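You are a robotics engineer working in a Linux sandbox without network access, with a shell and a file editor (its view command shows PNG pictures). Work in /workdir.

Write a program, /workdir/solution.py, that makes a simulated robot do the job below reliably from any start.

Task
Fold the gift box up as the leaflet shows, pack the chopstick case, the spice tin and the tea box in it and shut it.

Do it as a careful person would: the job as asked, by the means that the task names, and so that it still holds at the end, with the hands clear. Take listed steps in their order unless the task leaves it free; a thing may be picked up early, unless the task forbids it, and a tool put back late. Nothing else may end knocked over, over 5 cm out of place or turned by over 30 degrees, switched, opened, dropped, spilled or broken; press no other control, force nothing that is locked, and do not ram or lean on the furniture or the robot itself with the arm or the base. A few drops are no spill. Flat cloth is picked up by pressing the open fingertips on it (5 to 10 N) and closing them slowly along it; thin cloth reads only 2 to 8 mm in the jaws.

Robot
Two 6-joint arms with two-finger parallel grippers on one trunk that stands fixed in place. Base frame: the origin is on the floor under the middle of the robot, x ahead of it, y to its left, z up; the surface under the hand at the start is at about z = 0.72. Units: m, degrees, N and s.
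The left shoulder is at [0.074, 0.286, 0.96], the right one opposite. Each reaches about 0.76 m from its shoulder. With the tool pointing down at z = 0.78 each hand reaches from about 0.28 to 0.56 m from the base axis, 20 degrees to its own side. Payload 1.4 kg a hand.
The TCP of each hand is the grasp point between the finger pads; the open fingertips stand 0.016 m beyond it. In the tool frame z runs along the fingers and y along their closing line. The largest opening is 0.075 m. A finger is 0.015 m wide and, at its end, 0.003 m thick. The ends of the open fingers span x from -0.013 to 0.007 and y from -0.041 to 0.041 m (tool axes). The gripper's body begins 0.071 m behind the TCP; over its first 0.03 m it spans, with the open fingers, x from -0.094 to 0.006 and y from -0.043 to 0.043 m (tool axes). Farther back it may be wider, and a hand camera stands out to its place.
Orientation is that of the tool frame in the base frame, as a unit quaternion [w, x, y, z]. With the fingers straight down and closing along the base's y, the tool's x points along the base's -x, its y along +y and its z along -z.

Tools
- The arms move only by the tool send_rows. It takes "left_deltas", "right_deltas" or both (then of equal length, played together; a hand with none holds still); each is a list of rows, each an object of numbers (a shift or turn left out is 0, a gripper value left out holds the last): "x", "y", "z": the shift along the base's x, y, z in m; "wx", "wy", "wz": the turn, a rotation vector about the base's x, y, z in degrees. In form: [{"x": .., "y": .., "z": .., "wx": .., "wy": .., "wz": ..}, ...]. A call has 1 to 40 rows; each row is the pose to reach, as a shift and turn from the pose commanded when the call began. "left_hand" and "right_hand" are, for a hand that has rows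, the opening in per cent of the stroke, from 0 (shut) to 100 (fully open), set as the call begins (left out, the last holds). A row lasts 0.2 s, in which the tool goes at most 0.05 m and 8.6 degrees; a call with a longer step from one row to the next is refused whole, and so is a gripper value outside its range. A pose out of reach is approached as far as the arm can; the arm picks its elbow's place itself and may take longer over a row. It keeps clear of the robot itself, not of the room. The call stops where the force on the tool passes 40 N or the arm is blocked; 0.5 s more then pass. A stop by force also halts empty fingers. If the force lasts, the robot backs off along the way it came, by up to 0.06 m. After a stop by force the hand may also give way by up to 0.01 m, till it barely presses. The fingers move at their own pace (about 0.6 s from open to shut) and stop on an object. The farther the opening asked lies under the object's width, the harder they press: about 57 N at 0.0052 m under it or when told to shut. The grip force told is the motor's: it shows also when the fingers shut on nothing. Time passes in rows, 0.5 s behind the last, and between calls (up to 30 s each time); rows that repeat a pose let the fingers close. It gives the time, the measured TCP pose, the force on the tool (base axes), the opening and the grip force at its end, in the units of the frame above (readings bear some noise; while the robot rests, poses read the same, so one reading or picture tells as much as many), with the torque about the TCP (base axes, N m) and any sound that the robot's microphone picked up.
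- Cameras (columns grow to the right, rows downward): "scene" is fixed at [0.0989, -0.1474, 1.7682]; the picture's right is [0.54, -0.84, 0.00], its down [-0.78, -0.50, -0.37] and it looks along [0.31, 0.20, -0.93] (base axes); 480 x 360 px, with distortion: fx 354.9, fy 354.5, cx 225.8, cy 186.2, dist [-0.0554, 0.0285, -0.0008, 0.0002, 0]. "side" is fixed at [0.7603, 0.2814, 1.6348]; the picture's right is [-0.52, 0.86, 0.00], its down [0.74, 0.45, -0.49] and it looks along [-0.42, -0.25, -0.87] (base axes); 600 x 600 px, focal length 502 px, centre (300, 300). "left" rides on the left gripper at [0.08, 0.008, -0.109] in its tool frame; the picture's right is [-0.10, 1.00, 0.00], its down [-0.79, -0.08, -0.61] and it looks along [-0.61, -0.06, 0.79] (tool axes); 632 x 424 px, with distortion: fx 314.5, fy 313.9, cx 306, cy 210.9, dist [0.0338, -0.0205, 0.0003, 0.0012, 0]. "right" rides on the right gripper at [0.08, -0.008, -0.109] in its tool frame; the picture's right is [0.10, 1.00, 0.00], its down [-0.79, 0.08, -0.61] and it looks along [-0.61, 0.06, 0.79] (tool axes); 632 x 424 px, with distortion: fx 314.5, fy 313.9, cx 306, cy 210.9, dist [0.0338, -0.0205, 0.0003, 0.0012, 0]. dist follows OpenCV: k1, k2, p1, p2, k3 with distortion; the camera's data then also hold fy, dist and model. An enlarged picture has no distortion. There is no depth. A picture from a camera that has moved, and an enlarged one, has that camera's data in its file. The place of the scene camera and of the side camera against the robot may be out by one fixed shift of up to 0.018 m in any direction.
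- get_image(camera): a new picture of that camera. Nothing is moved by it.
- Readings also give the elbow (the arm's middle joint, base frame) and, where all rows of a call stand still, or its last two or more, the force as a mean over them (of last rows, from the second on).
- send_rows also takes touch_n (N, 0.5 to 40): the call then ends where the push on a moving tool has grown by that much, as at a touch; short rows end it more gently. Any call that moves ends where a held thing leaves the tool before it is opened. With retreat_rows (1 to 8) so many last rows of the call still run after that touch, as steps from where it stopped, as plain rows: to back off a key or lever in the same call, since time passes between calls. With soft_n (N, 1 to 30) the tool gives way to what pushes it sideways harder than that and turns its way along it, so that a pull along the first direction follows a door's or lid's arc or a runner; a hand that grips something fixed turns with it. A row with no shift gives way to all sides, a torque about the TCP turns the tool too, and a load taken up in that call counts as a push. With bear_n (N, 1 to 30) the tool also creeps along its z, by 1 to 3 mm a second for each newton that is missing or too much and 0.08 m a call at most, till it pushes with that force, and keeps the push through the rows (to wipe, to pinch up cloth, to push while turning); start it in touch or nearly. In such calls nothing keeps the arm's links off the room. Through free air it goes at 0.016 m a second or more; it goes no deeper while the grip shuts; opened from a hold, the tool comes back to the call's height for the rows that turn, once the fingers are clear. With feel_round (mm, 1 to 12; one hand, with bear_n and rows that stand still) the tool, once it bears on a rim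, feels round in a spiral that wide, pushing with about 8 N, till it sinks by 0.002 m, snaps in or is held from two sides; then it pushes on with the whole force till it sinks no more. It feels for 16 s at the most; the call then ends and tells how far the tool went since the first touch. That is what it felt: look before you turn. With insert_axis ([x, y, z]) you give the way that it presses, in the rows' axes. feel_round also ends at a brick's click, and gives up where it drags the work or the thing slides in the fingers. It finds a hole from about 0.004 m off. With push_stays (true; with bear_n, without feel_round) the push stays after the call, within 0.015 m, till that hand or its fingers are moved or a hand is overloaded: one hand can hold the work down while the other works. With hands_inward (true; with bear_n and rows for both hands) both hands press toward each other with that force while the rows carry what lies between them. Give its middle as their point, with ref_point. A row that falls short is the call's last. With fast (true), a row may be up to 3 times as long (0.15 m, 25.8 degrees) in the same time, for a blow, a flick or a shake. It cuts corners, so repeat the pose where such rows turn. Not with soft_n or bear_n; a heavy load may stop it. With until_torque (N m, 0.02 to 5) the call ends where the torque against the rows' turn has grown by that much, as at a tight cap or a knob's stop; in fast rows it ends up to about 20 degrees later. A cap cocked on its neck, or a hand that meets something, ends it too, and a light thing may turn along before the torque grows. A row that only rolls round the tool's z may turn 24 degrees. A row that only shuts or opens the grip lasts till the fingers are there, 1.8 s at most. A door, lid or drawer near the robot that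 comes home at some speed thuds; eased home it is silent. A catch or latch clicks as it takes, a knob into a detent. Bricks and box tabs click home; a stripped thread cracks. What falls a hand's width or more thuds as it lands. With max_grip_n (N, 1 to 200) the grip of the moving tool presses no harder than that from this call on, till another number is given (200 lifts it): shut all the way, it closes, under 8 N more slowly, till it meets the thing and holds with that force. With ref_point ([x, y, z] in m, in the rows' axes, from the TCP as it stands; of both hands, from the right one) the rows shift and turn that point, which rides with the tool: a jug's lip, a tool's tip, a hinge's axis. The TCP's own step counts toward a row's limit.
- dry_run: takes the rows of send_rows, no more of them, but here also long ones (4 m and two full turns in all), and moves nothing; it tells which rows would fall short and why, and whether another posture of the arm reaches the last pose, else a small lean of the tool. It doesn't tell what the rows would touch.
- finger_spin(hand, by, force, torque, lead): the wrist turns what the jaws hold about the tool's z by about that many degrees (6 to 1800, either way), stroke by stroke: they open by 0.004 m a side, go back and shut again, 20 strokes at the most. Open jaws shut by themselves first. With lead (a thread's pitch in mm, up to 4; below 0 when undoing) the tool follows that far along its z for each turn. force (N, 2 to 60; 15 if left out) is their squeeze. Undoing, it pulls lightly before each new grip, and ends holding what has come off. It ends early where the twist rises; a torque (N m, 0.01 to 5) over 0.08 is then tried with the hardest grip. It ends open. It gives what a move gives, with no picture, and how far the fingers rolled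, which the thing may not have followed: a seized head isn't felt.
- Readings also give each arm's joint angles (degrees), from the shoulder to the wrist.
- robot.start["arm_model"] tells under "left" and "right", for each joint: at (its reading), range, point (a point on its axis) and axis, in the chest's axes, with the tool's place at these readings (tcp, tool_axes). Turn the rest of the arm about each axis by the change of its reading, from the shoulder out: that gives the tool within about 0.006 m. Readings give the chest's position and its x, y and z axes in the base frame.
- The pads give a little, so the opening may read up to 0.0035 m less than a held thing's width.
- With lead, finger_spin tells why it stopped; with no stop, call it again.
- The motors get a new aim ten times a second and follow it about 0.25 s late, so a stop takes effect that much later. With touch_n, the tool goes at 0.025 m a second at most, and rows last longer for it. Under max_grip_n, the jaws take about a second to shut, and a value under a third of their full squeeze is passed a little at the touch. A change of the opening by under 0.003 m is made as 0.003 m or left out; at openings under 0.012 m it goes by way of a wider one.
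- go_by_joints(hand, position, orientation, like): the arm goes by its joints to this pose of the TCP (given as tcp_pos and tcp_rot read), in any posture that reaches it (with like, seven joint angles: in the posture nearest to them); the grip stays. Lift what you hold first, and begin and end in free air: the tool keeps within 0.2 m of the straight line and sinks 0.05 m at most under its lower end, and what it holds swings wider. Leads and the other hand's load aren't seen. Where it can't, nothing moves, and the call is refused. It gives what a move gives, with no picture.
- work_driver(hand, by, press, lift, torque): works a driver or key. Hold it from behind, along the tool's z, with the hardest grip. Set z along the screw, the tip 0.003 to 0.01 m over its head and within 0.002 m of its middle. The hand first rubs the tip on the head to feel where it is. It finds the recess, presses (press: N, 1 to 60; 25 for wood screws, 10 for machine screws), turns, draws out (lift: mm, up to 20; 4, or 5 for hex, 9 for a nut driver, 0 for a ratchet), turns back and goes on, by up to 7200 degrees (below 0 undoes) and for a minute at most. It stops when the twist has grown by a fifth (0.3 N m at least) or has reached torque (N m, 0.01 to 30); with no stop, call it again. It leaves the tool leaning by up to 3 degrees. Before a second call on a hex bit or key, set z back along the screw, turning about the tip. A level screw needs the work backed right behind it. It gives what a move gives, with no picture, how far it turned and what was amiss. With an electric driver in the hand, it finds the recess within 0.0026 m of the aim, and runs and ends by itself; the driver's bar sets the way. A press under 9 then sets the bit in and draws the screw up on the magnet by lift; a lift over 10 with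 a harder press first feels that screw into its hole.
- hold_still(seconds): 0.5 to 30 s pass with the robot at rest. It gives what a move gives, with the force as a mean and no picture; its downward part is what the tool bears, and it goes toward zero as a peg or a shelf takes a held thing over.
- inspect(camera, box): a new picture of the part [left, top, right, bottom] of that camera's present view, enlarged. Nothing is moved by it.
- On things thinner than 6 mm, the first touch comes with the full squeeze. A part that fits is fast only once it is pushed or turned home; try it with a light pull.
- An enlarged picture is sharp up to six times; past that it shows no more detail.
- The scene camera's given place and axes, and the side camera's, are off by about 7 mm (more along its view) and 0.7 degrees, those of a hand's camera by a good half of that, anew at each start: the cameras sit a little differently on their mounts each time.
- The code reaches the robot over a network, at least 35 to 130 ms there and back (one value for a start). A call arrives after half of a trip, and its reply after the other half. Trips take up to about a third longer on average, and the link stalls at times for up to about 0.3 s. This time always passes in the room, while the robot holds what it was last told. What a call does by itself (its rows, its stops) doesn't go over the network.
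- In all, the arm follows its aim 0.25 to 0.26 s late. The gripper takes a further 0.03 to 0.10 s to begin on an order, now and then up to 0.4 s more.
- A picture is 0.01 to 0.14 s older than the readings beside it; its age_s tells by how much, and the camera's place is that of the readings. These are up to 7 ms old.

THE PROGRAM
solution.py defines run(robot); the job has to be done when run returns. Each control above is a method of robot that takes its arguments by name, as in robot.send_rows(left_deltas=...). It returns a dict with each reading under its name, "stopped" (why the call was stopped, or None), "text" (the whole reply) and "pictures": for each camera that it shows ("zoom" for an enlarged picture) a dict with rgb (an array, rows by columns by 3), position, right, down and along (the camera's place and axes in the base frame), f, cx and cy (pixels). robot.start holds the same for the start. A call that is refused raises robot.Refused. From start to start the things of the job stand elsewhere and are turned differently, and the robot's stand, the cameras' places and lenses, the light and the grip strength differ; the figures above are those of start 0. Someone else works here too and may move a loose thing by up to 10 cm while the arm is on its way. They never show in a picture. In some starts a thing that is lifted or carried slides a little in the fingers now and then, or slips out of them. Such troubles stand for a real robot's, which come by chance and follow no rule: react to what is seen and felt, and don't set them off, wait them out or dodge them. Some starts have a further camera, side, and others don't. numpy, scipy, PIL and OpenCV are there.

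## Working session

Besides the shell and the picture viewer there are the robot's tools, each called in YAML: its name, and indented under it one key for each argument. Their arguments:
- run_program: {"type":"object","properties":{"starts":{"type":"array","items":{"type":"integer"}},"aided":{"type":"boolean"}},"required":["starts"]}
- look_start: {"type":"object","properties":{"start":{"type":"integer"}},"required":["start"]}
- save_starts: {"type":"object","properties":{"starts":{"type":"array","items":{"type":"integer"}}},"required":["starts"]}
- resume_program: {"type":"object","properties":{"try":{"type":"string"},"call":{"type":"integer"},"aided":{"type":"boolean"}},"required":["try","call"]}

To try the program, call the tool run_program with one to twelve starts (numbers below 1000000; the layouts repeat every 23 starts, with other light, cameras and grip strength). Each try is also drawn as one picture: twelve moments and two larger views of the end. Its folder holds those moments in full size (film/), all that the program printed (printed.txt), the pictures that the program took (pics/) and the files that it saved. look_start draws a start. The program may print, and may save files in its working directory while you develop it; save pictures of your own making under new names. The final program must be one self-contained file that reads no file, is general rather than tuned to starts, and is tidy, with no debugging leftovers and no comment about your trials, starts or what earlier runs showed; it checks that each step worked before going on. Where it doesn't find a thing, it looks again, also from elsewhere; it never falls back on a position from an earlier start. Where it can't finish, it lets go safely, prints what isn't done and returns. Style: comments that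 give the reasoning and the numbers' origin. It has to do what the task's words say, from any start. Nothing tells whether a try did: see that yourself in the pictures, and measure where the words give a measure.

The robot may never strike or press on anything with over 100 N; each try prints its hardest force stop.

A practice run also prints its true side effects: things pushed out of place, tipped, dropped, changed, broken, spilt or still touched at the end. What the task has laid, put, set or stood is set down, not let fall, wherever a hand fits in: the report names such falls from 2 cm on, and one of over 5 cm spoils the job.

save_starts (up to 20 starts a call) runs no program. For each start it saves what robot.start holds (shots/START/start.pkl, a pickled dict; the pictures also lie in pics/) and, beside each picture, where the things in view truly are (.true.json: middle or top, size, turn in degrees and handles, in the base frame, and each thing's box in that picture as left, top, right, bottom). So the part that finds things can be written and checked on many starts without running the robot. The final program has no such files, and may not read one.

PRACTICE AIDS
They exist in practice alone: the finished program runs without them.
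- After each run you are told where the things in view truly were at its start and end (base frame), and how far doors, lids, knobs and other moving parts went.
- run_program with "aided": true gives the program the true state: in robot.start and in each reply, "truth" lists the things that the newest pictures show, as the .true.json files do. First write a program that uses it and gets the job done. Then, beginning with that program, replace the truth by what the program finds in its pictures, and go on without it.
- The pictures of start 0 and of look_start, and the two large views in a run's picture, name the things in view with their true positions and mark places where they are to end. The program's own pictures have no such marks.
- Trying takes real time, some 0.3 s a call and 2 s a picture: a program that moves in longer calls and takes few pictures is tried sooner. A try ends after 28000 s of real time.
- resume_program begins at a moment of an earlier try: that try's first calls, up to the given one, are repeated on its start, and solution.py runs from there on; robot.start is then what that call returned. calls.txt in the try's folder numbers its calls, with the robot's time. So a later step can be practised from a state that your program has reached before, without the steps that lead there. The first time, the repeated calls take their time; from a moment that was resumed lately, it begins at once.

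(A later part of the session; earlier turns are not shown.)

```bash
cd /workdir; wc -l dev/*.py
```

```text
   12 dev/a2.py
   24 dev/a3.py
   30 dev/a4.py
   31 dev/a5.py
   23 dev/a6.py
   15 dev/a7.py
   17 dev/a8.py
   12 dev/a9.py
  223 dev/core.py
   62 dev/dbg.py
   25 dev/e1.py
   30 dev/e2.py
   21 dev/e3.py
   25 dev/e4.py
   19 dev/e5.py
   17 dev/e6.py
    5 dev/e7.py
   23 dev/e8.py
   31 dev/geom0.py
   13 dev/hand0.py
   67 dev/kin.py
   65 dev/mot0.py
    4 dev/off.py
   17 dev/overview.py
   17 dev/rect0.py
   35 dev/shape.py
   23 dev/sheet.py
  174 dev/steps.py
   83 dev/vis0.py
 1143 total
```

```bash
cd /workdir/dev; cat kin.py shape.py core.py
```

```text
import numpy as np, cv2, pickle
from scipy.spatial.transform import Rotation as Rot
rad, deg = np.radians, np.degrees
HANDS = ('left', 'right')
import heapq, re
from scipy.spatial import cKDTree
UP = np.array([0, 0, 1.])
class Failed(Exception): pass
def vec(*v):
    return np.array(v + (0,) * (3 - len(v)), float)
def unit(v):
    v = np.asarray(v, float); return v / np.linalg.norm(v)
def rotm(v):
    return cv2.Rodrigues(np.asarray(v, float))[0]
def rotv(R):
    return Rot.from_matrix(R).as_rotvec()
def pose(p, R=np.eye(3)):
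    T = np.eye(4); T[:3, :3] = R; T[:3, 3] = p; return T
def turn(point, axis, degrees):
    R = rotm(np.asarray(axis, float) * rad(degrees)); p = np.asarray(point, float)
    return pose(p - R @ p, R)
def inv(T):
    return pose(-T[:3, :3].T @ T[:3, 3], T[:3, :3].T)
def apply(T, p):
    return np.asarray(p, float) @ T[:3, :3].T + T[:3, 3]
def axes(z, x):
    z = unit(z); x = unit(np.asarray(x, float) - z * np.dot(x, z))
    return np.column_stack([x, np.cross(z, x), z])
def blend(A, B, t):
    return pose(A[:3, 3] + t * (B[:3, 3] - A[:3, 3]), rotm(t * rotv(B[:3, :3] @ A[:3, :3].T)) @ A[:3, :3])
def gap(A, B):
    return np.linalg.norm(A[:3, 3] - B[:3, 3]), deg(np.linalg.norm(rotv(A[:3, :3] @ B[:3, :3].T)))

class Chain:
    def __init__(self, start, hand):
        m = start['arm_model'][hand]; live = [0, 1, 3, 4, 5, 6]
        chest = np.array(start['chest position'])
        self.at = np.array(m['at'])[live]; self.range = np.array(m['range'])[live]
        self.range[2, 0] = 18
        self.point = np.array(m['point'])[live] + chest
        self.axis = np.array([unit(m['axis'][j]) for j in live])
        U, _, V = np.linalg.svd(np.array(m['tool_axes']).T)
        self.tool = pose(m['tcp'] + chest, U @ V)
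    def fk(self, q, full=False):
        T = np.eye(4); P = []; A = []
        for j in range(6):
            P.append(apply(T, self.point[j])); A.append(T[:3, :3] @ self.axis[j])
            T = T @ turn(self.point[j], self.axis[j], q[j] - self.at[j])
        T = T @ self.tool
        return (T, np.array(P), np.array(A)) if full else T
    def jac(self, q):
        T, P, A = self.fk(q, True)
        return T, np.vstack([np.cross(A, T[:3, 3] - P).T, A.T])
    def ik(self, G, q=(35, 45, 80, 50, 90, 0), zero=0):
        q = np.array(q, float); w = np.array([1, 1, 1, .2, .2, .2])
        for _ in range(60):
            T, J = self.jac(q)
            e = np.r_[G[:3, 3] - T[:3, 3], rotv(G[:3, :3] @ T[:3, :3].T)] * w
            if np.linalg.norm(e) < 2e-4: break
            J = J * w[:, None]
            d = deg(J.T @ np.linalg.solve(J @ J.T + 1e-4 * np.eye(6), e))
            pinned = np.where(d > 0, q >= self.range[:, 1] + zero, q <= self.range[:, 0] + zero)
            if pinned.any():
                J = J * ~pinned; d = deg(J.T @ np.linalg.solve(J @ J.T + 1e-4 * np.eye(6), e))
            if abs(d).max() < 0.005: break
            q = np.clip(q + d * min(1, 25 / abs(d).max()), self.range[:, 0] + zero, self.range[:, 1] + zero)
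        return q, np.linalg.norm(e)

def mirrored(half):
    return half + [(-x, y) for x, y in half[::-1] if x]
PANELS = {
    'base': (None, (0, 0), mirrored([(90.7, -56), (90.7, 56)])),
    'front wall': ('base', (0, -1), mirrored([(0, -107), (5, -108.2), (9, -111.7), (11, -117.6), (88.4, -117.6), (88.4, -56)])),
    'back wall': ('base', (0, 1), mirrored([(88.4, 56), (88.4, 117.9)])),
    'lid': ('back wall', (0, 1), mirrored([(82.6, 117.9), (82.6, 227.6)])),
    'tuck flap': ('lid', (0, 1), mirrored([(78.6, 227.6), (78.6, 261), (76.9, 269.3), (72.2, 276.4), (65, 281.1), (56.6, 282.8)]))}
for side, s in zip(HANDS, (-1, 1)):
    for name, parent, outline in (
            ('front ear', 'front wall', [(88.4, -115.8), (116, -114), (140, -100.3), (140, -63), (137, -58.7), (88.4, -58.5)]),
            ('back ear', 'back wall', [(88.4, 58.5), (137, 58.7), (140, 63), (140, 100.3), (116, 114), (88.4, 115.8)]),
            ('outer wall', 'base', [(90.7, -56.3), (152.7, -56.6), (152.7, 56.6), (90.7, 56.3)]),
            ('wall top', side + ' outer wall', [(152.7, -53.7), (157.6, -53.7), (157.6, 53.7), (152.7, 53.7)]),
            ('inner wall', side + ' wall top', [(157.6, -53.7), (218, -50.5), (218, 50.5), (157.6, 53.7)]),
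            ('lid wing', 'lid', [(82.6, 119.5), (95, 122.3), (102.8, 126.4), (109.6, 131.5), (117.5, 139.4), (131, 157), (136, 166), (136, 203), (82.6, 222)])):
        PANELS[side + ' ' + name] = (parent, (s, 0), [(s * x, y) for x, y in outline][::s])

class Box:
    def __init__(self, T, angle=None):
        self.T = T; self.angle = dict(angle or dict.fromkeys(PANELS, 0.))
    def frames(self):
        frames = {None: self.T}
        for name, (parent, out, outline) in PANELS.items():
            hinge = vec(*out) * min(np.dot(outline, out)) + .8 * UP
            frames[name] = frames[parent] @ turn(hinge / 1e3, (out[1], -out[0], 0), self.angle[name])
        return frames
    def cloud(self):
        frames = self.frames(); points = []
        for name, (_, _, outline) in PANELS.items():
            low, high = np.min(outline, 0), np.max(outline, 0)
            x, y = np.meshgrid(*[np.linspace(a, b, int((b - a) / 10) + 2) for a, b in zip(low, high)])
            points.append(apply(frames[name], np.c_[x.ravel(), y.ravel(), 0 * x.ravel()] / 1e3))
        return np.vstack(points)

TABLE = 0.72
TIP = pose([0, 0, 0.016])
STIFF = np.array([80, 80, 80, 15, 10, 10.]) * np.pi / 180
RUB = np.array([0.40, 0.62, 0.62, 0.80, 0.80, 1.0])
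RUB_LOAD = np.array([0, 0.09, 0.08, 0.3, 1.1, 0])
SAG = np.array([0, -0.2, -0.12, -0.08, 0, 0])
FLEX = np.array([0, 0.065, 0.03, 0.45, 0.9, 0])
LASH = np.array([0.18, 0.09, 0.03, 0.05, 0.10, 0.11])
SWEEP = np.array([1, 1, .8, .6, .5, .75])
DOWN = axes([0, 0, -1], [-1, 0, 0])

class Arm:
    contact = np.zeros(3)
    # joint zeros, base shift mm, base turn, camera shift mm, camera turn
    GUESS = np.array([0.] * 6 + [0, 0, 0, 0, -0.9, 0] + [0] * 6)
    SPREAD = np.array([1, 1, 1, 4, 3, 3] + [20, 20, 15, .4, .4, 1] + [3, 3, 4, .4, .4, .4])
    def __init__(self, start, hand):
        self.hand = hand; self.chain = Chain(start, hand); self.s = 1 if hand == 'left' else -1
        self.cal = self.GUESS.copy(); self.way = np.zeros(6); self.sights = []; self.tips = []
        self.update(start)
        self.sent = self.tcp.copy(); self.goal = self.q.copy(); self.force = np.zeros(3)
        self.mount = inv(self.tcp @ TIP) @ View(start['pictures'][hand]).T
        self.trim = np.zeros(6); self.rub = np.ones(6)
    def update(self, r):
        w, x, y, z = r[self.hand + '_tcp_rot']
        self.tcp = pose(r[self.hand + '_tcp_pos'], Rot.from_quat([x, y, z, w]).as_matrix())
        q = np.array(r[self.hand + '_joint angles'])[[0, 1, 3, 4, 5, 6]]
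        self.q = q; self.width = r[self.hand + '_grip_width']; self.felt = np.array(r[self.hand + '_ft_force'])
    def weight(self, q):
        T, P, A = self.chain.fk(q, True)
        at = np.array([P[0], (P[1] + P[2]) / 2, (P[2] + P[3]) / 2, P[4], P[5], apply(T, [-.035, 0, -.085])])
        m = np.array([0, 1.3, .9, .45, .35, .6])
        lever = np.array([m[j:] @ (at[j:] - P[j]) for j in range(6)])
        return 9.81 * (lever[:, 0] * A[:, 1] - lever[:, 1] * A[:, 0])
    def base(self, cal):
        return pose(cal[6:9] / 1e3) @ turn(self.chain.point[0], cal[9:12], 1.)
    def tip_at(self, q, way=0, cal=None, weight=None):
        cal = self.cal if cal is None else cal
        return self.base(cal) @ self.chain.fk(q + cal[:6] + FLEX * (self.weight(q) if weight is None else weight) - LASH * way) @ TIP
    @property
    def tip(self):
        return self.tip_at(self.q, self.way)
    @property
    def wanted(self):
        return self.tip_at(self.goal)
    def eye(self, cal=None):
        cal = self.cal if cal is None else cal
        return self.mount @ pose(cal[12:15] / 1e3, rotm(rad(cal[15:18])))
    def solve(self, G, q=None):
        G = inv(self.base(self.cal)) @ G @ inv(TIP)
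        q = np.array([35, 45, 80, 50, 90, 0.]) if q is None else q
        q, e = self.chain.ik(G, q + self.cal[:6], self.cal[:6])
        return q - self.cal[:6] - FLEX * self.weight(q), e
    def room(self, G, q=None):
        q, e = self.solve(G, q); r = self.chain.range
        return -1 if e > 1e-3 else min((q - r[:, 0]).min(), (r[:, 1] - q).min())
    def balls(self, q, width):
        T, P, A = self.chain.fk(q + self.cal[:6], True); base = self.base(self.cal); w = width * 500
        hand = [(x, s * y, z, r) for s in (-1, 1) for x, y, z, r in (
            (-2, w + 1, -7, 8), (-9, w + 2, -24, 14), (-8, w + 6, -48, 15), (-36, w + 6, -50, 16), (-55, w + 8, -66, 18), (-12, w + 8, -68, 18),
            (-14, 25 + w / 2, -88, 22), (-44, 25 + w / 2, -88, 22), (-74, 25 + w / 2, -88, 22))]
        hand = np.array(hand + [(-44, 0, -120, 32), (-44, 0, -160, 34), (5, 0, -138, 14), (30, 0, -138, 14), (55, 0, -138, 14), (85, 0, -132, 26)]) / 1e3
        motor = A[4] * np.sign(A[4] @ np.cross(P[4] - P[3], np.cross(UP, P[3] - P[0])))
        links = [P[4] + .03 * motor, P[4] + .06 * motor, P[4], (P[3] + P[4]) / 2] + [P[3] + t * (P[2] - P[3]) for t in np.linspace(0, 1, 6)]
        return np.vstack([apply(base @ T @ TIP, hand[:, :3]), apply(base, links)]), np.r_[hand[:, 3], [.04] * 10]
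    def calibrate(self):
        def misfit(x):
            r = [(x - self.GUESS) / self.SPREAD]; eye = self.eye(x)
            for q, way, g, T, W in self.sights:
                E = inv(T) @ self.tip_at(q, way, x, g) @ eye
                e = W @ np.r_[E[:3, 3], rotv(E[:3, :3])]
                r.append(e / (1 + e @ e / 30) ** 0.25)
            for p, ray in self.tips:
                X = apply(inv(eye), p); r.append((X[:2] / X[2] - ray[:2]) / 0.002)
            return np.concatenate(r)
        from scipy.optimize import least_squares
        s = least_squares(misfit, self.cal, method='lm', xtol=1e-4, ftol=1e-4); self.cal = s.x
        return s.fun[18:18 + 6 * len(self.sights)].reshape(-1, 6)

class Rig:
    def __init__(self, robot):
        self.robot = robot; self.arms = {h: Arm(robot.start, h) for h in HANDS}
        self.left, self.right = self.both = tuple(self.arms.values()); self.calls = 0
        self.fixed = {c: p for c, p in robot.start['pictures'].items()}
    def call(self, name, **kw):
        r = getattr(self.robot, name)(**kw); self.calls += 1
        if 'left_tcp_pos' in r:
            for a in self.arms.values(): a.update(r)
        return r
    def move(self, paths, v=0.18, w=40, grip={}, rest=1, least=1, **kw):
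        def marks(path):
            return [m if isinstance(m, tuple) else (m, np.zeros(3)) for m in (path if isinstance(path, list) else [path])]
        paths = {a: [(a.wanted, a.force)] + marks(p) for a, p in paths.items()}
        n = max(2, *map(len, paths.values())); rows = {a: [] for a in paths}
        for p in paths.values(): p += [p[-1]] * (n - len(p))
        for i in range(n - 1):
            g = np.max([(*gap(p[i][0], p[i + 1][0]), np.linalg.norm(p[i][1] - p[i + 1][1])) for p in paths.values()], 0)
            k = max(least, int(np.ceil(max(g / [v, w, 25]) / 0.2)))
            for a, p in paths.items():
                (A, F), (B, G) = p[i:i + 2]
                rows[a] += [(blend(A, B, t), F + t * (G - F)) for t in np.arange(1, k + 1) / k]
        for a, Ts in rows.items():
            stuck = a.goal.copy() if a.force.any() else a.q - LASH * a.way
            out = []
            for i, (T, F) in enumerate(Ts):
                q, e = a.solve(T, a.goal); a.goal = q
                if e > 3e-3: raise RuntimeError(('unreachable', a.hand, i, e, q))
                going = abs(q - stuck) > 0.12
                a.way = np.where(going, np.sign(q - stuck), a.way); stuck = np.where(going, q, stuck)
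                aim = q + SAG + a.chain.jac(q)[1].T @ np.r_[F, np.cross(T[:3, :3] @ apply(TIP, a.contact), F)] / STIFF
                out.append(a.chain.fk(aim + a.way * (RUB + RUB_LOAD * abs(a.weight(q)) + LASH)))
            rows[a] = out + [out[-1]] * rest; a.force = F
        return self.play(rows, grip, **kw)
    def play(self, rows, grip, **kw):
        n = len(next(iter(rows.values()))); rows = {a: rows.get(a, [a.sent] * n) for a in self.both if a in rows or a.force.any()}
        fine = {a: [a.sent] for a in rows}
        for step in zip(*rows.values()):
            g = np.max([gap(f[-1], T) for f, T in zip(fine.values(), step)], 0)
            k = int(max(g[0] / 0.049, g[1] / 8.4)) + 1
            for f, T in zip(fine.values(), step): f += [blend(f[-1], T, (j + 1) / k) for j in range(k)]
        i = 1
        while i < len(f):
            args = dict(kw)
            for a, f in fine.items():
                C = a.sent
                args[a.hand + '_deltas'] = [dict(zip(('x', 'y', 'z', 'wx', 'wy', 'wz'), map(float, np.r_[T[:3, 3] - C[:3, 3], deg(rotv(T[:3, :3] @ C[:3, :3].T))]))) for T in f[i:i + 40]]
                if a in grip: args[a.hand + '_hand'] = float(np.clip(grip[a] / 0.075 * 100, 0, 100))
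            r = self.call('send_rows', **args)
            for a, f in fine.items(): a.sent = f[i:i + 40][-1]
            extra = [l for l in r['text'].split('\n') if not l.startswith(('time_s', 'left_', 'right_', 'chest', 'left joints allow', 'right joints allow', 'stops so far'))]
            if extra or r['stopped']: print('   !', self.calls, extra)
            if r['stopped']:
                for a in self.both: a.sent = a.tcp.copy()
                if 'held thing left' not in r['stopped']:
                    for a in self.both: a.goal = a.q.copy(); a.force = np.zeros(3)
                    raise Failed(r['stopped'])
            if 'out of reach' in r['text']: raise Failed('short')
            i += int(re.search(r'row (\d+)', r['stopped'])[1]) if r['stopped'] else 40
        return r
    def gauge(self, a, width):
        other = self.both[a is self.left]; others, sizes = other.balls(other.q, other.width)
        things = cKDTree(self.cloud())
        def clearance(q):
            P, r = a.balls(q, width)
            bar = np.maximum(abs(P - apply(a.base(a.cal), (0, 0, .855))) - (.18, .42, .035), 0)
            return np.array([(things.query(P)[0] - r).min(), (P[:, 2] - r).min() - TABLE, (np.linalg.norm(bar, axis=1) - r).min() - .005,
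                             (np.linalg.norm(P[12:, None] - others, axis=2) - r[12:, None] - sizes).min() - .02])
        return clearance
    def reach(self, a, goal, width=None, v=.2):
        clearance = self.gauge(a, max(a.width, width or 0))
        if a.room(goal) < 0: raise Failed('the %s hand cannot reach' % a.hand)
        ends = np.array([a.goal, a.solve(goal)[0]]); rng = np.random.default_rng(0)
        other = self.both[a is self.left]
        if clearance(ends[1])[3] < .01 and not other.force.any() and gap(other.wanted, park(other))[0] > .02:
            self.reach(other, park(other)); return self.reach(a, goal, width, v)
        need = np.minimum(np.minimum(*map(clearance, ends)) - .002, .018)
        stops = [pose(d * UP) @ T @ pose(-e * UP) for T in (a.wanted, goal) for d, e in ((.04, 0), (.09, 0), (0, .05), (.05, .05))]
        nodes = [*ends] + [a.solve(T)[0] for T in stops + [park(a)]]
        for _ in range(60):
            i, j = rng.integers(11, size=2)
            nodes.append(np.clip(nodes[i] + rng.uniform() * (nodes[j] - nodes[i]) + rng.normal(0, (14, 12, 12, 20, 20, 35)), *(a.chain.range + (4, -4)).T))
        heap, seen = [(0, 0, [ends[0]])], set()
        while heap:
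            cost, i, path = heapq.heappop(heap)
            if i in seen: continue
            leg = np.linspace(path[-1], nodes[i], int(abs((nodes[i] - path[-1]) * SWEEP).max() / 2) + 2)[1:]
            if not all((clearance(q) >= need).all() for q in leg[::-1]): continue
            seen.add(i); path = path + [*leg[::-3][::-1]]
            if i == 1: return self.move({a: [a.tip_at(q) for q in path[2:-1]] + [goal]}, v=v, grip={} if width is None else {a: width})
            for j, q in enumerate(nodes):
                if j not in seen: heapq.heappush(heap, (cost + np.linalg.norm((q - nodes[i]) * SWEEP) + 3 + 1e-6 * i, j, path))
        raise Failed('the %s hand finds no free way' % a.hand)
    def look(self, arm):
        r = self.call('get_image', camera=arm.hand); v = View(r['pictures'][arm.hand])
        v.T = arm.tip @ arm.eye(); keep(self, arm.hand, r)
        return v

def park(a):
    return pose([.27, .36 * a.s, .9], DOWN)
def sight(g, a, B):
    v = g.look(a)
    T, res, ok, C, _, _ = fit_flat(v, inv(B) @ v.T, (50, 40, 25, 15, 8, 4, 3, 3)[2 * (len(a.sights) > 1):])
    if (ok & (abs(res) < 1.5)).sum() < 70: print('poor sight', ok.sum()); return
    W = np.linalg.cholesky(np.linalg.inv(C + np.diag([.0004 ** 2] * 3 + [.002 ** 2] * 3))).T
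    a.sights.append((a.q.copy(), a.way.copy(), a.weight(a.q), B @ T, W))
    return a.calibrate()
def calibrate(g, B):
    g.move({a: pose([.36, .3 * a.s, .84], DOWN) for a in g.arms.values()})
    for a in g.arms.values():
        wood = -1e9
        for k in range(5):
            v = g.look(a); wood = np.maximum(wood, woodness(v))
            P = [np.array([.0055, s * (a.width / 2 + .0015), -.001]) for s in (-1, 1)]
            t = [find_tip(wood, v.project(p, a.eye()), 0) for p in P]
            if all(x is not None for x in t):
                a.tips = list(zip(P, v.rays(t))); break
            g.move({a: pose([.02, .02 * a.s, 0]) @ a.wanted})
        else: print('no tips')
    g.move({a: park(a) for a in g.arms.values()}, grip={a: 0 for a in g.arms.values()})
    c = apply(B, [0, .05, 0]); rng = np.random.default_rng(0)
    for a in g.arms.values():
        C = []
        while len(C) < 40:
            z = unit([rng.uniform(-.4, .9), -a.s * rng.uniform(-.3, 1.1), -1]); an = rad(rng.uniform(-40, 140))
            R = axes(z, [-np.cos(an), a.s * np.sin(an), 0]); d = R @ [-.4, 0, .9]
            G = pose(c + [*rng.uniform(-.06, .06, 2), 0] - d * rng.uniform(.22, .3) - R @ [.08, 0, -.125], R)
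            if d[2] < -.6 and G[2, 3] > .79 and G[1, 3] * a.s > -.1 and G[0, 3] < .48 and a.room(G) > 12: C.append((G, a.solve(G)[0]))
        pick = [min(C, key=lambda c: abs(c[1] - a.q).sum())]
        while len(pick) < 8: pick.append(max(C, key=lambda c: min(np.linalg.norm(c[1] - p[1]) for p in pick)))
        while pick:
            pick.sort(key=lambda c: -abs(c[1] - a.q).max())
            g.move({a: pick.pop()[0]}, v=.2, w=40, rest=2); e = sight(g, a, B)
        print(a.hand, 'cal', a.cal, np.linalg.norm(a.calibrate(), axis=1))
        g.move({a: park(a)}, v=.2, w=40)
def level(B, at):
    p = apply(inv(B), at); R = rotm([0, 0, np.arctan2(B[1, 0], B[0, 0])])
    return pose([*(at - R @ p)[:2], TABLE], R)
def locate(g, a):
    v = g.look(a)
    T, res, ok, C, _, _ = fit_flat(v, inv(g.B) @ v.T, (25, 15, 8, 4, 3, 3))
    B = v.T @ inv(T); g.B = level(B, a.tip[:3, 3])
    print('locate', (ok & (abs(res) < 1.5)).sum(), g.B[:2, 3] * 1e3, deg(rotv(B[:3, :3])), 'tip z', apply(inv(B), a.tip[:3, 3])[2:] * 1e3, a.tip[2:3, 3] * 1e3 - 720)
```

```bash
cd /workdir/dev; cat steps.py dbg.py e7.py; cat b last off.py
```

```text
class Job(Rig):
    def cloud(self):
        return Box(self.B, self.angle).cloud()
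    def at(self, p, lean, cam, pad=(0, 0, 0)):
        lean = vec(*lean); t = np.linalg.norm(lean)
        z = -UP if t == 0 else lean / t * np.sin(rad(t)) - UP * np.cos(rad(t))
        return self.B @ pose(vec(*p) / 1e3, axes(z, vec(*cam))) @ pose(-vec(*pad) / 1e3)
    def push(self, f):
        return self.B[:3, :3] @ vec(*f)

    def presser(self, a, p):
        out = unit(vec(*(p - a.chain.point[0])[:2]))
        return pose(p, axes(.3 * (out - [0, a.s, 0]) - UP, [0, a.s, 0]))
    def drag(self, goal):
        inside = cv2.pointPolygonTest; outline = OUTLINE.astype('f4')
        spots = np.array([(x, y, .002) for x in np.arange(-.2, .201, .02) for y in np.arange(-.1, .27, .02) if inside(outline, (x, y), True) > .014])
        mid = vec(0, .045)
        for attempt in range(6):
            self.locate()
            d, an = gap(self.B, goal)
            if d < .015 and an < 4: return
            c0, c1 = apply(self.B, mid), apply(goal, mid); an = deg(rotv(goal[:3, :3] @ self.B[:3, :3].T)[2])
            for share in (1, .75, .5, .35, .2):
                moves = [pose((c1 - c0) * t) @ turn(c0, UP, an * share * t) for t in np.linspace(0, 1, 7)]
                track = np.array([apply(M @ self.B, spots) for M in moves]); pick = {}
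                for a in self.both:
                    y = track[..., 1] * a.s; x = track[..., 0]
                    room = np.minimum.reduce([y - .06, x - max(.25, self.edge + .03), .5 - np.hypot(x - .06, y - .3)]).min(0)
                    pick[a] = room.argmax() if room.max() > 0 else None
                if None not in pick.values(): break
            else: raise RuntimeError('no drag')
            print('drag', an, share, [spots[i] * 1e3 for i in pick.values()])
            paths = {}
            for a, i in pick.items():
                p = track[:, i]; way = np.gradient(p, axis=0); way /= np.linalg.norm(way, axis=1)[:, None] + 3e-4
                T = [self.presser(a, q) for q in p]
                paths[a] = [T[0], (T[0], -8 * UP)] + [(t, 8 * (.45 * w - UP)) for t, w in zip(T, way)] + [(T[-1], -8 * UP), T[-1], pose(.04 * UP) @ T[-1]]
            self.move({a: pose(.03 * UP) @ p[0] for a, p in paths.items()}, grip=dict.fromkeys(paths, 0))
            self.move(paths, v=.08)

    def where(self, a):
        return apply(inv(self.B), a.tip[:3, 3]) * 1e3
    def raise_edge(self, lifter, holder, hinge, out, length, hold, cam, width=0, force=8):
        hinge, out, cam = vec(*hinge), vec(*out), vec(*cam)
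        finger = lambda r, z: self.at(hinge + (r + 3) * out + z * UP, 10 * out - 6 * cam, cam - .1 * out, (4, 0))
        held = lambda d, z: pose(self.push(d * out + z * UP) / 1e3) @ self.at(*hold)
        F = lambda r, z: self.push(r * out + z * UP)
        for attempt in range(5):
            self.reach(holder, held(0, 15), width); self.reach(lifter, finger(length + 5, 20), 0); self.locate()
            foot = finger(length + 5, 0)
            self.move({holder: [held(0, 2), (held(0, 2), F(0, -7))], lifter: [foot, (foot, F(0, -8))]}, v=.03)
            self.move({holder: (held(8, 2), F(7, -9))}, v=.015)
            self.move({holder: (held(5, 2), F(force - 1, -10 - force)), lifter: (foot, F(-force, -8))})
            foot = self.where(lifter)
            arc = [(finger(length * np.cos(a) + 4, length * np.sin(a) + 1), F(-force * np.cos(a), 2 - force * np.sin(a))) for a in rad(np.arange(0, 56, 11))]
            self.move({lifter: arc}, v=.03)
            short = length - np.linalg.norm(self.where(lifter) - foot + length * out); say(self, 'lifted %.0f' % short)
            self.move({holder: (held(5, 2), F(0, -10)), lifter: [lifter.wanted, finger(length + 15, length)]}, v=.06)
            if short < 7: return
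        raise RuntimeError('edge')

    def swing(self, hinge, out, cam, r, angle, lean=45):
        a = rad(angle); out = vec(*out)
        p = vec(*hinge) + (r * np.cos(a) + 4 * np.sin(a)) * out + (r * np.sin(a) - 4 * np.cos(a)) * UP
        return self.at(p, -out * lean, cam, (-2, 0))

    def edges(self):
        s = np.sign(self.B[1, 1]); lid, front = self.both[::int(s)]; cam = (-s, 0)
        self.raise_edge(lid, front, (0, 227.6), (0, 1), 55.2, ((0, 143), (0, 40), cam), cam)
        self.move({front: [front.wanted, pose(.04 * UP) @ front.wanted]})
        self.raise_edge(front, lid, (28 * s, -56), (0, -1), 61.6, ((28 * s, 29), (0, -40), cam), cam); self.locate()
        checkpoint(self, 'edges')
    def walls(self):
        s = np.sign(self.B[1, 1]); lid, front = self.both[::int(s)]; cam = (-s, 0)
        wall = lambda r, a: self.swing((20 * s, -56), (0, -1), cam, r, a, np.interp(a, [95, 130], [45, 38]))
        back = lambda r, a: self.swing((20 * s, 56), (0, 1), cam, r, a, np.interp(a, [95, 130], [45, 35]))
        self.move({front: self.at((20 * s, -140, 40), (0, 45), cam)})
        self.move({front: [wall(80, 8), wall(52, 12)] + [wall(50, a) for a in range(25, 146, 20)] + [(wall(50, 145), -7 * UP)]}, v=.08)
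        self.move({lid: [lid.wanted, pose(.07 * UP) @ lid.wanted, self.at((20 * s, 310, 50), (0, -45), cam)]}); say(self, 'front')
        self.move({lid: [back(250, 2.6), back(208, 3), back(208, 10), back(208, 25)]}, v=.08); say(self, 'under')
        self.move({lid: [back(*m) for m in ((208, 38), (206, 50), (195, 64), (170, 78), (120, 88), (52, 92), (52, 110))]}, v=.12); say(self, 'up')
        self.move({lid: [back(52, 128), back(52, 145), (back(52, 145), -7 * UP)]}, v=.05, rest=30); say(self, 'over')
        self.move({lid: [back(52, a) for a in (145, 130, 115, 100, 85)] + [self.at((0, 180, 60), (0, -45), cam)]}, v=.08); say(self, 'free')
        self.move({front: [wall(50, a) for a in (145, 130, 115, 100, 85)] + [self.at((0, -110, 70), (0, 40), cam)]}, v=.08); say(self, 'free'); self.locate()
        checkpoint(self, 'walls')

    def shift(self, goal):
        for attempt in range(4):
            d, an = gap(self.B, goal)
            if d < .012 and an < 4: return
            options = []
            for a in self.both:
                for side in (-1, 1):
                    G = inv(self.B) @ self.at((25 * side, -56, 42), (0, 0), (side, 0)); track = []; q = None
                    for t in np.linspace(0, 1, 11):
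                        B = blend(self.B, goal, t); T = B @ G
                        if a.room(T) < 8 or apply(inv(B), a.chain.point[0])[1] > 0 or apply(T, (.11, 0, 0))[0] < .17: break
                        track.append(T)
                    options.append((len(track), -abs(a.solve(track[0])[0] - a.q).max() if track else 0, a, track, G))
            n, _, a, track, G = max(options, key=lambda o: o[:2]); print('shift', a.hand, n)
            other = self.both[a is self.left]
            self.reach(other, park(other)); self.reach(a, pose(.045 * UP) @ track[0], .045)
            self.move({a: track[0]}, v=.08)
            self.move({a: track[0]}, grip={a: 0}, rest=6, max_grip_n=12); say(self, 'grip')
            self.move({a: track}, v=.1, w=30)
            self.move({a: track[-1]}, grip={a: .03}, rest=3)
            self.move({a: pose(.05 * UP) @ track[-1]}); self.B = track[-1] @ inv(G); say(self, 'shifted'); self.locate()

    def hold_base(self, a, x, width=.056):
        s = -a.s; spot = lambda z: self.at((x, 0, z), (-35 * s, 0), (s, 0), (4, 0))
        self.reach(a, spot(75), width); self.move({a: spot(12)})
        self.move({a: [spot(2), (spot(2), -20 * UP)]}, v=.03)
    def rise(self, a, z):
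        T = a.wanted; T[2, 3] = TABLE + z / 1e3
        return [a.wanted, T]
    def ear(self, s, w):
        a = self.both[s > 0]
        def spot(angle, r=38, z=None):
            c, n = np.cos(rad(angle)), np.sin(rad(angle)); t = np.interp(angle, [40, 160], [0, 1])
            way = vec(-s * np.cos(.35 * t), w * np.sin(.35 * t))
            p = (s * (88.4 + r * c + 4 * n), w * (59 - r * n + 5 * c)) if angle > 0 else (s * (88.4 + r), w * (64 - angle))
            T = self.at(p + (z or 34 - 20 * t,), (57 - 9 * t) * way, -way)
            return turn(T[:3, 3], self.B[:3, 0], 10 * (w > 0) or -8 * t) @ T
        self.reach(a, spot(-35, 75), 0)
        self.move({a: [spot(d) for d in (-35, *range(0, 161, 20))]}, v=.08, rest=15); say(self, 'ear')
        self.move({a: [spot(135, z=14), spot(110, z=16), spot(85, z=22), spot(30, 90)]}, v=.08); say(self, 'free')
    def ears(self, s):
        a, holder = self.both[::-s]
        self.hold_base(holder, -32 * s); self.locate()
        for w in (1, -1): self.ear(s, w)
        self.move({holder: self.rise(holder, 75)}); self.reach(holder, self.at((-170 * s, 80, 40), (50 * s, 0), (-s, 0)))

    def jaw(self, p, pitch, lean=0):
        T = self.at(p, (lean, 0), (0, -1))
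        return turn(T[:3, 3], T[:3, 1], -pitch) @ T
    def clamp(self, s, ears):
        a, holder = self.both[::-s]
        spot = lambda z: self.jaw((-88.4 * s, 10, z), 36)
        self.reach(holder, spot(78), .04); self.move({holder: spot(14)}, v=.1)
        if ears:
            self.move({holder: [spot(5), (spot(3), -10 * UP)]}, grip={holder: .025}, v=.03)
            prod = lambda x, y, z: self.at((x * s, y, z), (-55 * s, 0), (s, 0))
            self.reach(a, prod(66, -95, 40), 0); self.move({a: [prod(66, -60, 40), prod(66, -85, 40)]}, v=.05)
            self.reach(a, prod(116, 145, 100)); self.move({a: prod(116, 77, 100)}, v=.06); say(self, 'prod')
            self.move({holder: spot(7)})
        self.move({holder: spot(7)}, grip={holder: 0}, rest=5, max_grip_n=45); say(self, 'clamp')
        if ears: self.move({a: [prod(116, 95, 100), prod(160, 95, 100)]})
    def side(self, s, first):
        a, holder = self.both[::-s]
        def jaw(x, z, lean, width=0):
            return self.jaw((x * s, -3, z), 34, -lean * s) @ pose((0, -s * width / 2e3, 0))
        def up(r, angle):
            c, n = np.cos(rad(angle)), np.sin(rad(angle))
            return jaw(90.7 + r * c + 4 * n, r * n - 4 * c, 45)
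        def over(angle, width, lean):
            c, n = np.cos(rad(angle)), np.sin(rad(angle)); r = np.interp(angle, [60, 180], [26, 42]); force = 90 / r
            return jaw(89 - r * n + 3 * c, 63 + r * c + 2 * n, lean, width), self.push((-s * force * max(c, 0), 0, -force * n))
        self.clamp(s, first); self.locate(); self.reach(a, up(155, 8), 0)
        level = holder.wanted, -12 * UP
        self.move({holder: (turn(apply(self.B, (-.091 * s, 0, 0)), self.B[:3, 1], -8 * s) @ level[0], -4 * UP)}, w=10)
        self.move({a: [up(140, 3), up(113, 4)]}, v=.06)
        self.move({holder: level, a: up(113, 10)}, w=10)
        self.move({a: [up(113, 20), up(113, 30)]}, v=.06); say(self, 'under')
        self.move({a: [up(113, 45), up(108, 60), up(94, 75), up(88, 85), up(88, 93)]}, v=.08); say(self, 'up')
        self.move({a: [over(25, 0, 45), over(45, 0, 35)]}, v=.05); say(self, 'over')
        self.move({a: [over(55, 0, 20), over(65, 0, 5)]}, v=.05); say(self, 'over')
        for w in (14, 28, 42): self.move({a: over(65, w, 5)}, grip={a: w / 1e3}, rest=0)
        say(self, 'open')
        self.move({a: [over(80, 42, 8), over(98, 42, 10), over(115, 42, 10)]}, v=.05); say(self, 'over')
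        for d, w in ((135, 33), (155, 23), (177, 12)):
            self.move({a: over(d, w, (180 - d) / 6)}, grip={a: w / 1e3}, v=.08); say(self, 'in')
        self.move({a: a.wanted}, grip={a: 0}, rest=8, max_grip_n=45); say(self, 'shut %.1f' % (a.width * 1e3))
        self.move({a: a.wanted}, grip={a: .025}, rest=3); self.move({a: self.rise(a, 90)}); say(self, 'free')

import builtins, os, time
np.set_printoptions(precision=1, suppress=True, linewidth=200)
def print(*a):
    with open('out.txt', 'a') as f: builtins.print(*a, file=f)
LOG = []
def keep(g, tag, r):
    e = dict(tag=tag, n=g.calls, pic=next(iter(r['pictures'].values())), truth=r.get('truth'), arms={h: dict(tip=a.tip, eye=a.eye(), width=a.width, q=a.q, way=a.way) for h, a in g.arms.items()})
    with open('log.pkl', 'ab') as f: pickle.dump(e, f)
def truth(r):
    return {t['name'].replace('gift box ', ''): t for t in r.get('truth') or []}
def angles(r):
    T = truth(r)
    s = ' '.join('%s=%.0f' % (''.join(w[0] for w in n.split()) if ' ' in n else n, t['now']) for n, t in sorted(T.items()) if abs(t.get('now', 0)) > 0.5)
    b = T.get('gift box')
    return s + (' | box %d %d %d tilt %s' % (b['centre'][0] * 1e3, b['centre'][1] * 1e3, b['yaw'], b['tilt']) if b else '')
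def boxframe(r):
    T = truth(r); b = T['gift box']; yaw = rad(b['yaw'])
    ref = {'front wall': (0, -.056), 'back wall': (0, .056), 'left outer wall': (-.0907, 0), 'right outer wall': (.0907, 0)}
    P = np.array([(0, 0)] + [ref[n] for n in ref if n in T]); Q = np.array([b['centre'][:2]] + [T[n]['pivot'][:2] for n in ref if n in T])
    p = (P - P.mean(0)) @ [1, 1j]; q = (Q - Q.mean(0)) @ [1, 1j]
    yaw = np.angle((q * p.conj()).sum() + .004 * np.exp(1j * yaw)); R = rotm([0, 0, yaw])
    return pose([*(Q - P @ R[:2, :2].T).mean(0), 0.72], R)
def zoom(g, p, size, tag='', cam='side'):
    c = g.fixed[cam]; v = View(c); u = v.project(np.asarray(p, float)); s = c['f'] * size / np.linalg.norm(p - c['position']) / 2; sx = s * v.w / v.h
    r = g.call('inspect', camera=cam, box=[int(max(0, u[0] - sx)), int(max(0, u[1] - s)), int(min(v.w, u[0] + sx)), int(min(v.h, u[1] + s))])
    g.angle.update({n: t['now'] for n, t in truth(r).items() if 'now' in t}); keep(g, tag, r); return r
def say(g, tag, size=.42, cam='scene', at=(0, .03, .04)):
    s = ''
    for a in g.arms.values():
        s += ' %s %s e%s Fz%.0f' % (a.hand[0].upper(), (apply(inv(g.B), a.tip[:3, 3]) * 1e3).round().astype(int), (g.B[:3, :3].T @ (a.tip - a.wanted)[:3, 3] * 1e3).round().astype(int), a.felt[2])
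    r = zoom(g, apply(g.B, at), size, tag, cam) if size else {}
    print('#%d' % g.calls, tag, ' '.join(s.split()), '|', angles(r)); return r
def checkpoint(g, name):
    d = {k: v for k, v in g.__dict__.items() if k not in ('robot', 'arms', 'left', 'right', 'both')}
    arms = {h: {k: (v.__dict__ if k == 'chain' else v) for k, v in a.__dict__.items()} for h, a in g.arms.items()}
    pickle.dump((d, arms), open('cp_%s.pkl' % name, 'wb')); print('CHECKPOINT', name, g.calls)
def restore(robot, path):
    d, arms = pickle.load(open('/workdir/runs/' + path, 'rb'))
    g = Job.__new__(Job); g.angle = dict.fromkeys(PANELS, 0.); g.__dict__.update(d); g.robot = robot; g.arms = {}
    for h, s in arms.items():
        a = g.arms[h] = Arm.__new__(Arm); a.__dict__.update(s); a.chain = Chain.__new__(Chain); a.chain.__dict__.update(s['chain'])
    g.left, g.right = g.both = tuple(g.arms.values())
    return g
def P(g, p, z=(0, 0, -1), x=(0, -1, 0), o=(0, 0, 0)):
    return g.B @ pose(np.array(p) / 1e3, axes(z, x)) @ pose(-np.array(o) / 1e3)
def close(g, a, tag):
    r = g.call('inspect', camera=a.hand, box=[150, 70, 450, 270]); keep(g, tag, r); print('      ', angles(r)); return r
def true_locate(g, *a):
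    for cam in ('scene', 'side'):
        r = zoom(g, apply(g.B, (0, .03, .04)), .6, 'locate', cam)
        if 'gift box' in truth(r): g.B = boxframe(r); print('#%d locate' % g.calls, angles(r)); return
def macro(g, a, side):
    u = View(g.fixed[a.hand]).project(np.array([0, side * a.width / 2, 0]), a.eye()).astype(int).tolist()
    r = g.call('inspect', camera=a.hand, box=[u[0] - 52, u[1] - 35, u[0] + 53, u[1] + 35]); keep(g, 'macro', r); M = g.B[:3, :3].T
    print('   #%d' % g.calls, apply(inv(g.B) @ a.tip, [0, side * a.width / 2, 0]) * 1e3, 'e', M @ (a.tip - a.wanted)[:3, 3] * 1e3, 'z', deg(M @ a.tip[:3, 2])[:2], 'F', M @ a.felt, 'w %.1f' % (a.width * 1e3), angles(r))
def guarded(f):
    def run(robot):
        try: f(robot)
        except Exception:
            import traceback; print(traceback.format_exc()[-700:])
    return run
Job.locate = true_locate
@guarded
def run(robot):
    g = restore(robot, '049_start4/cp_ears.pkl')
    g.side(1, True); checkpoint(g, 'side')
#!/bin/bash
cd /workdir/dev; ./build.sh kin.py shape.py vis0.py core.py steps.py dbg.py ${1:-e7.py}; python3 -c "
from PIL import Image; Image.new('RGB',(8,8)).save('t.png')"
#!/bin/bash
cd /workdir; r=$(ls runs | tail -1); echo $r; cat runs/$r/out.txt; [ -n "$1" ] && python3 dev/sheet.py $r "$@" 2>/dev/null; true
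import os
os.chdir('/workdir/dev')
for f in 'kin.py shape.py vis0.py core.py steps.py dbg.py'.split(): exec(open(f).read())
print = builtins.print
```

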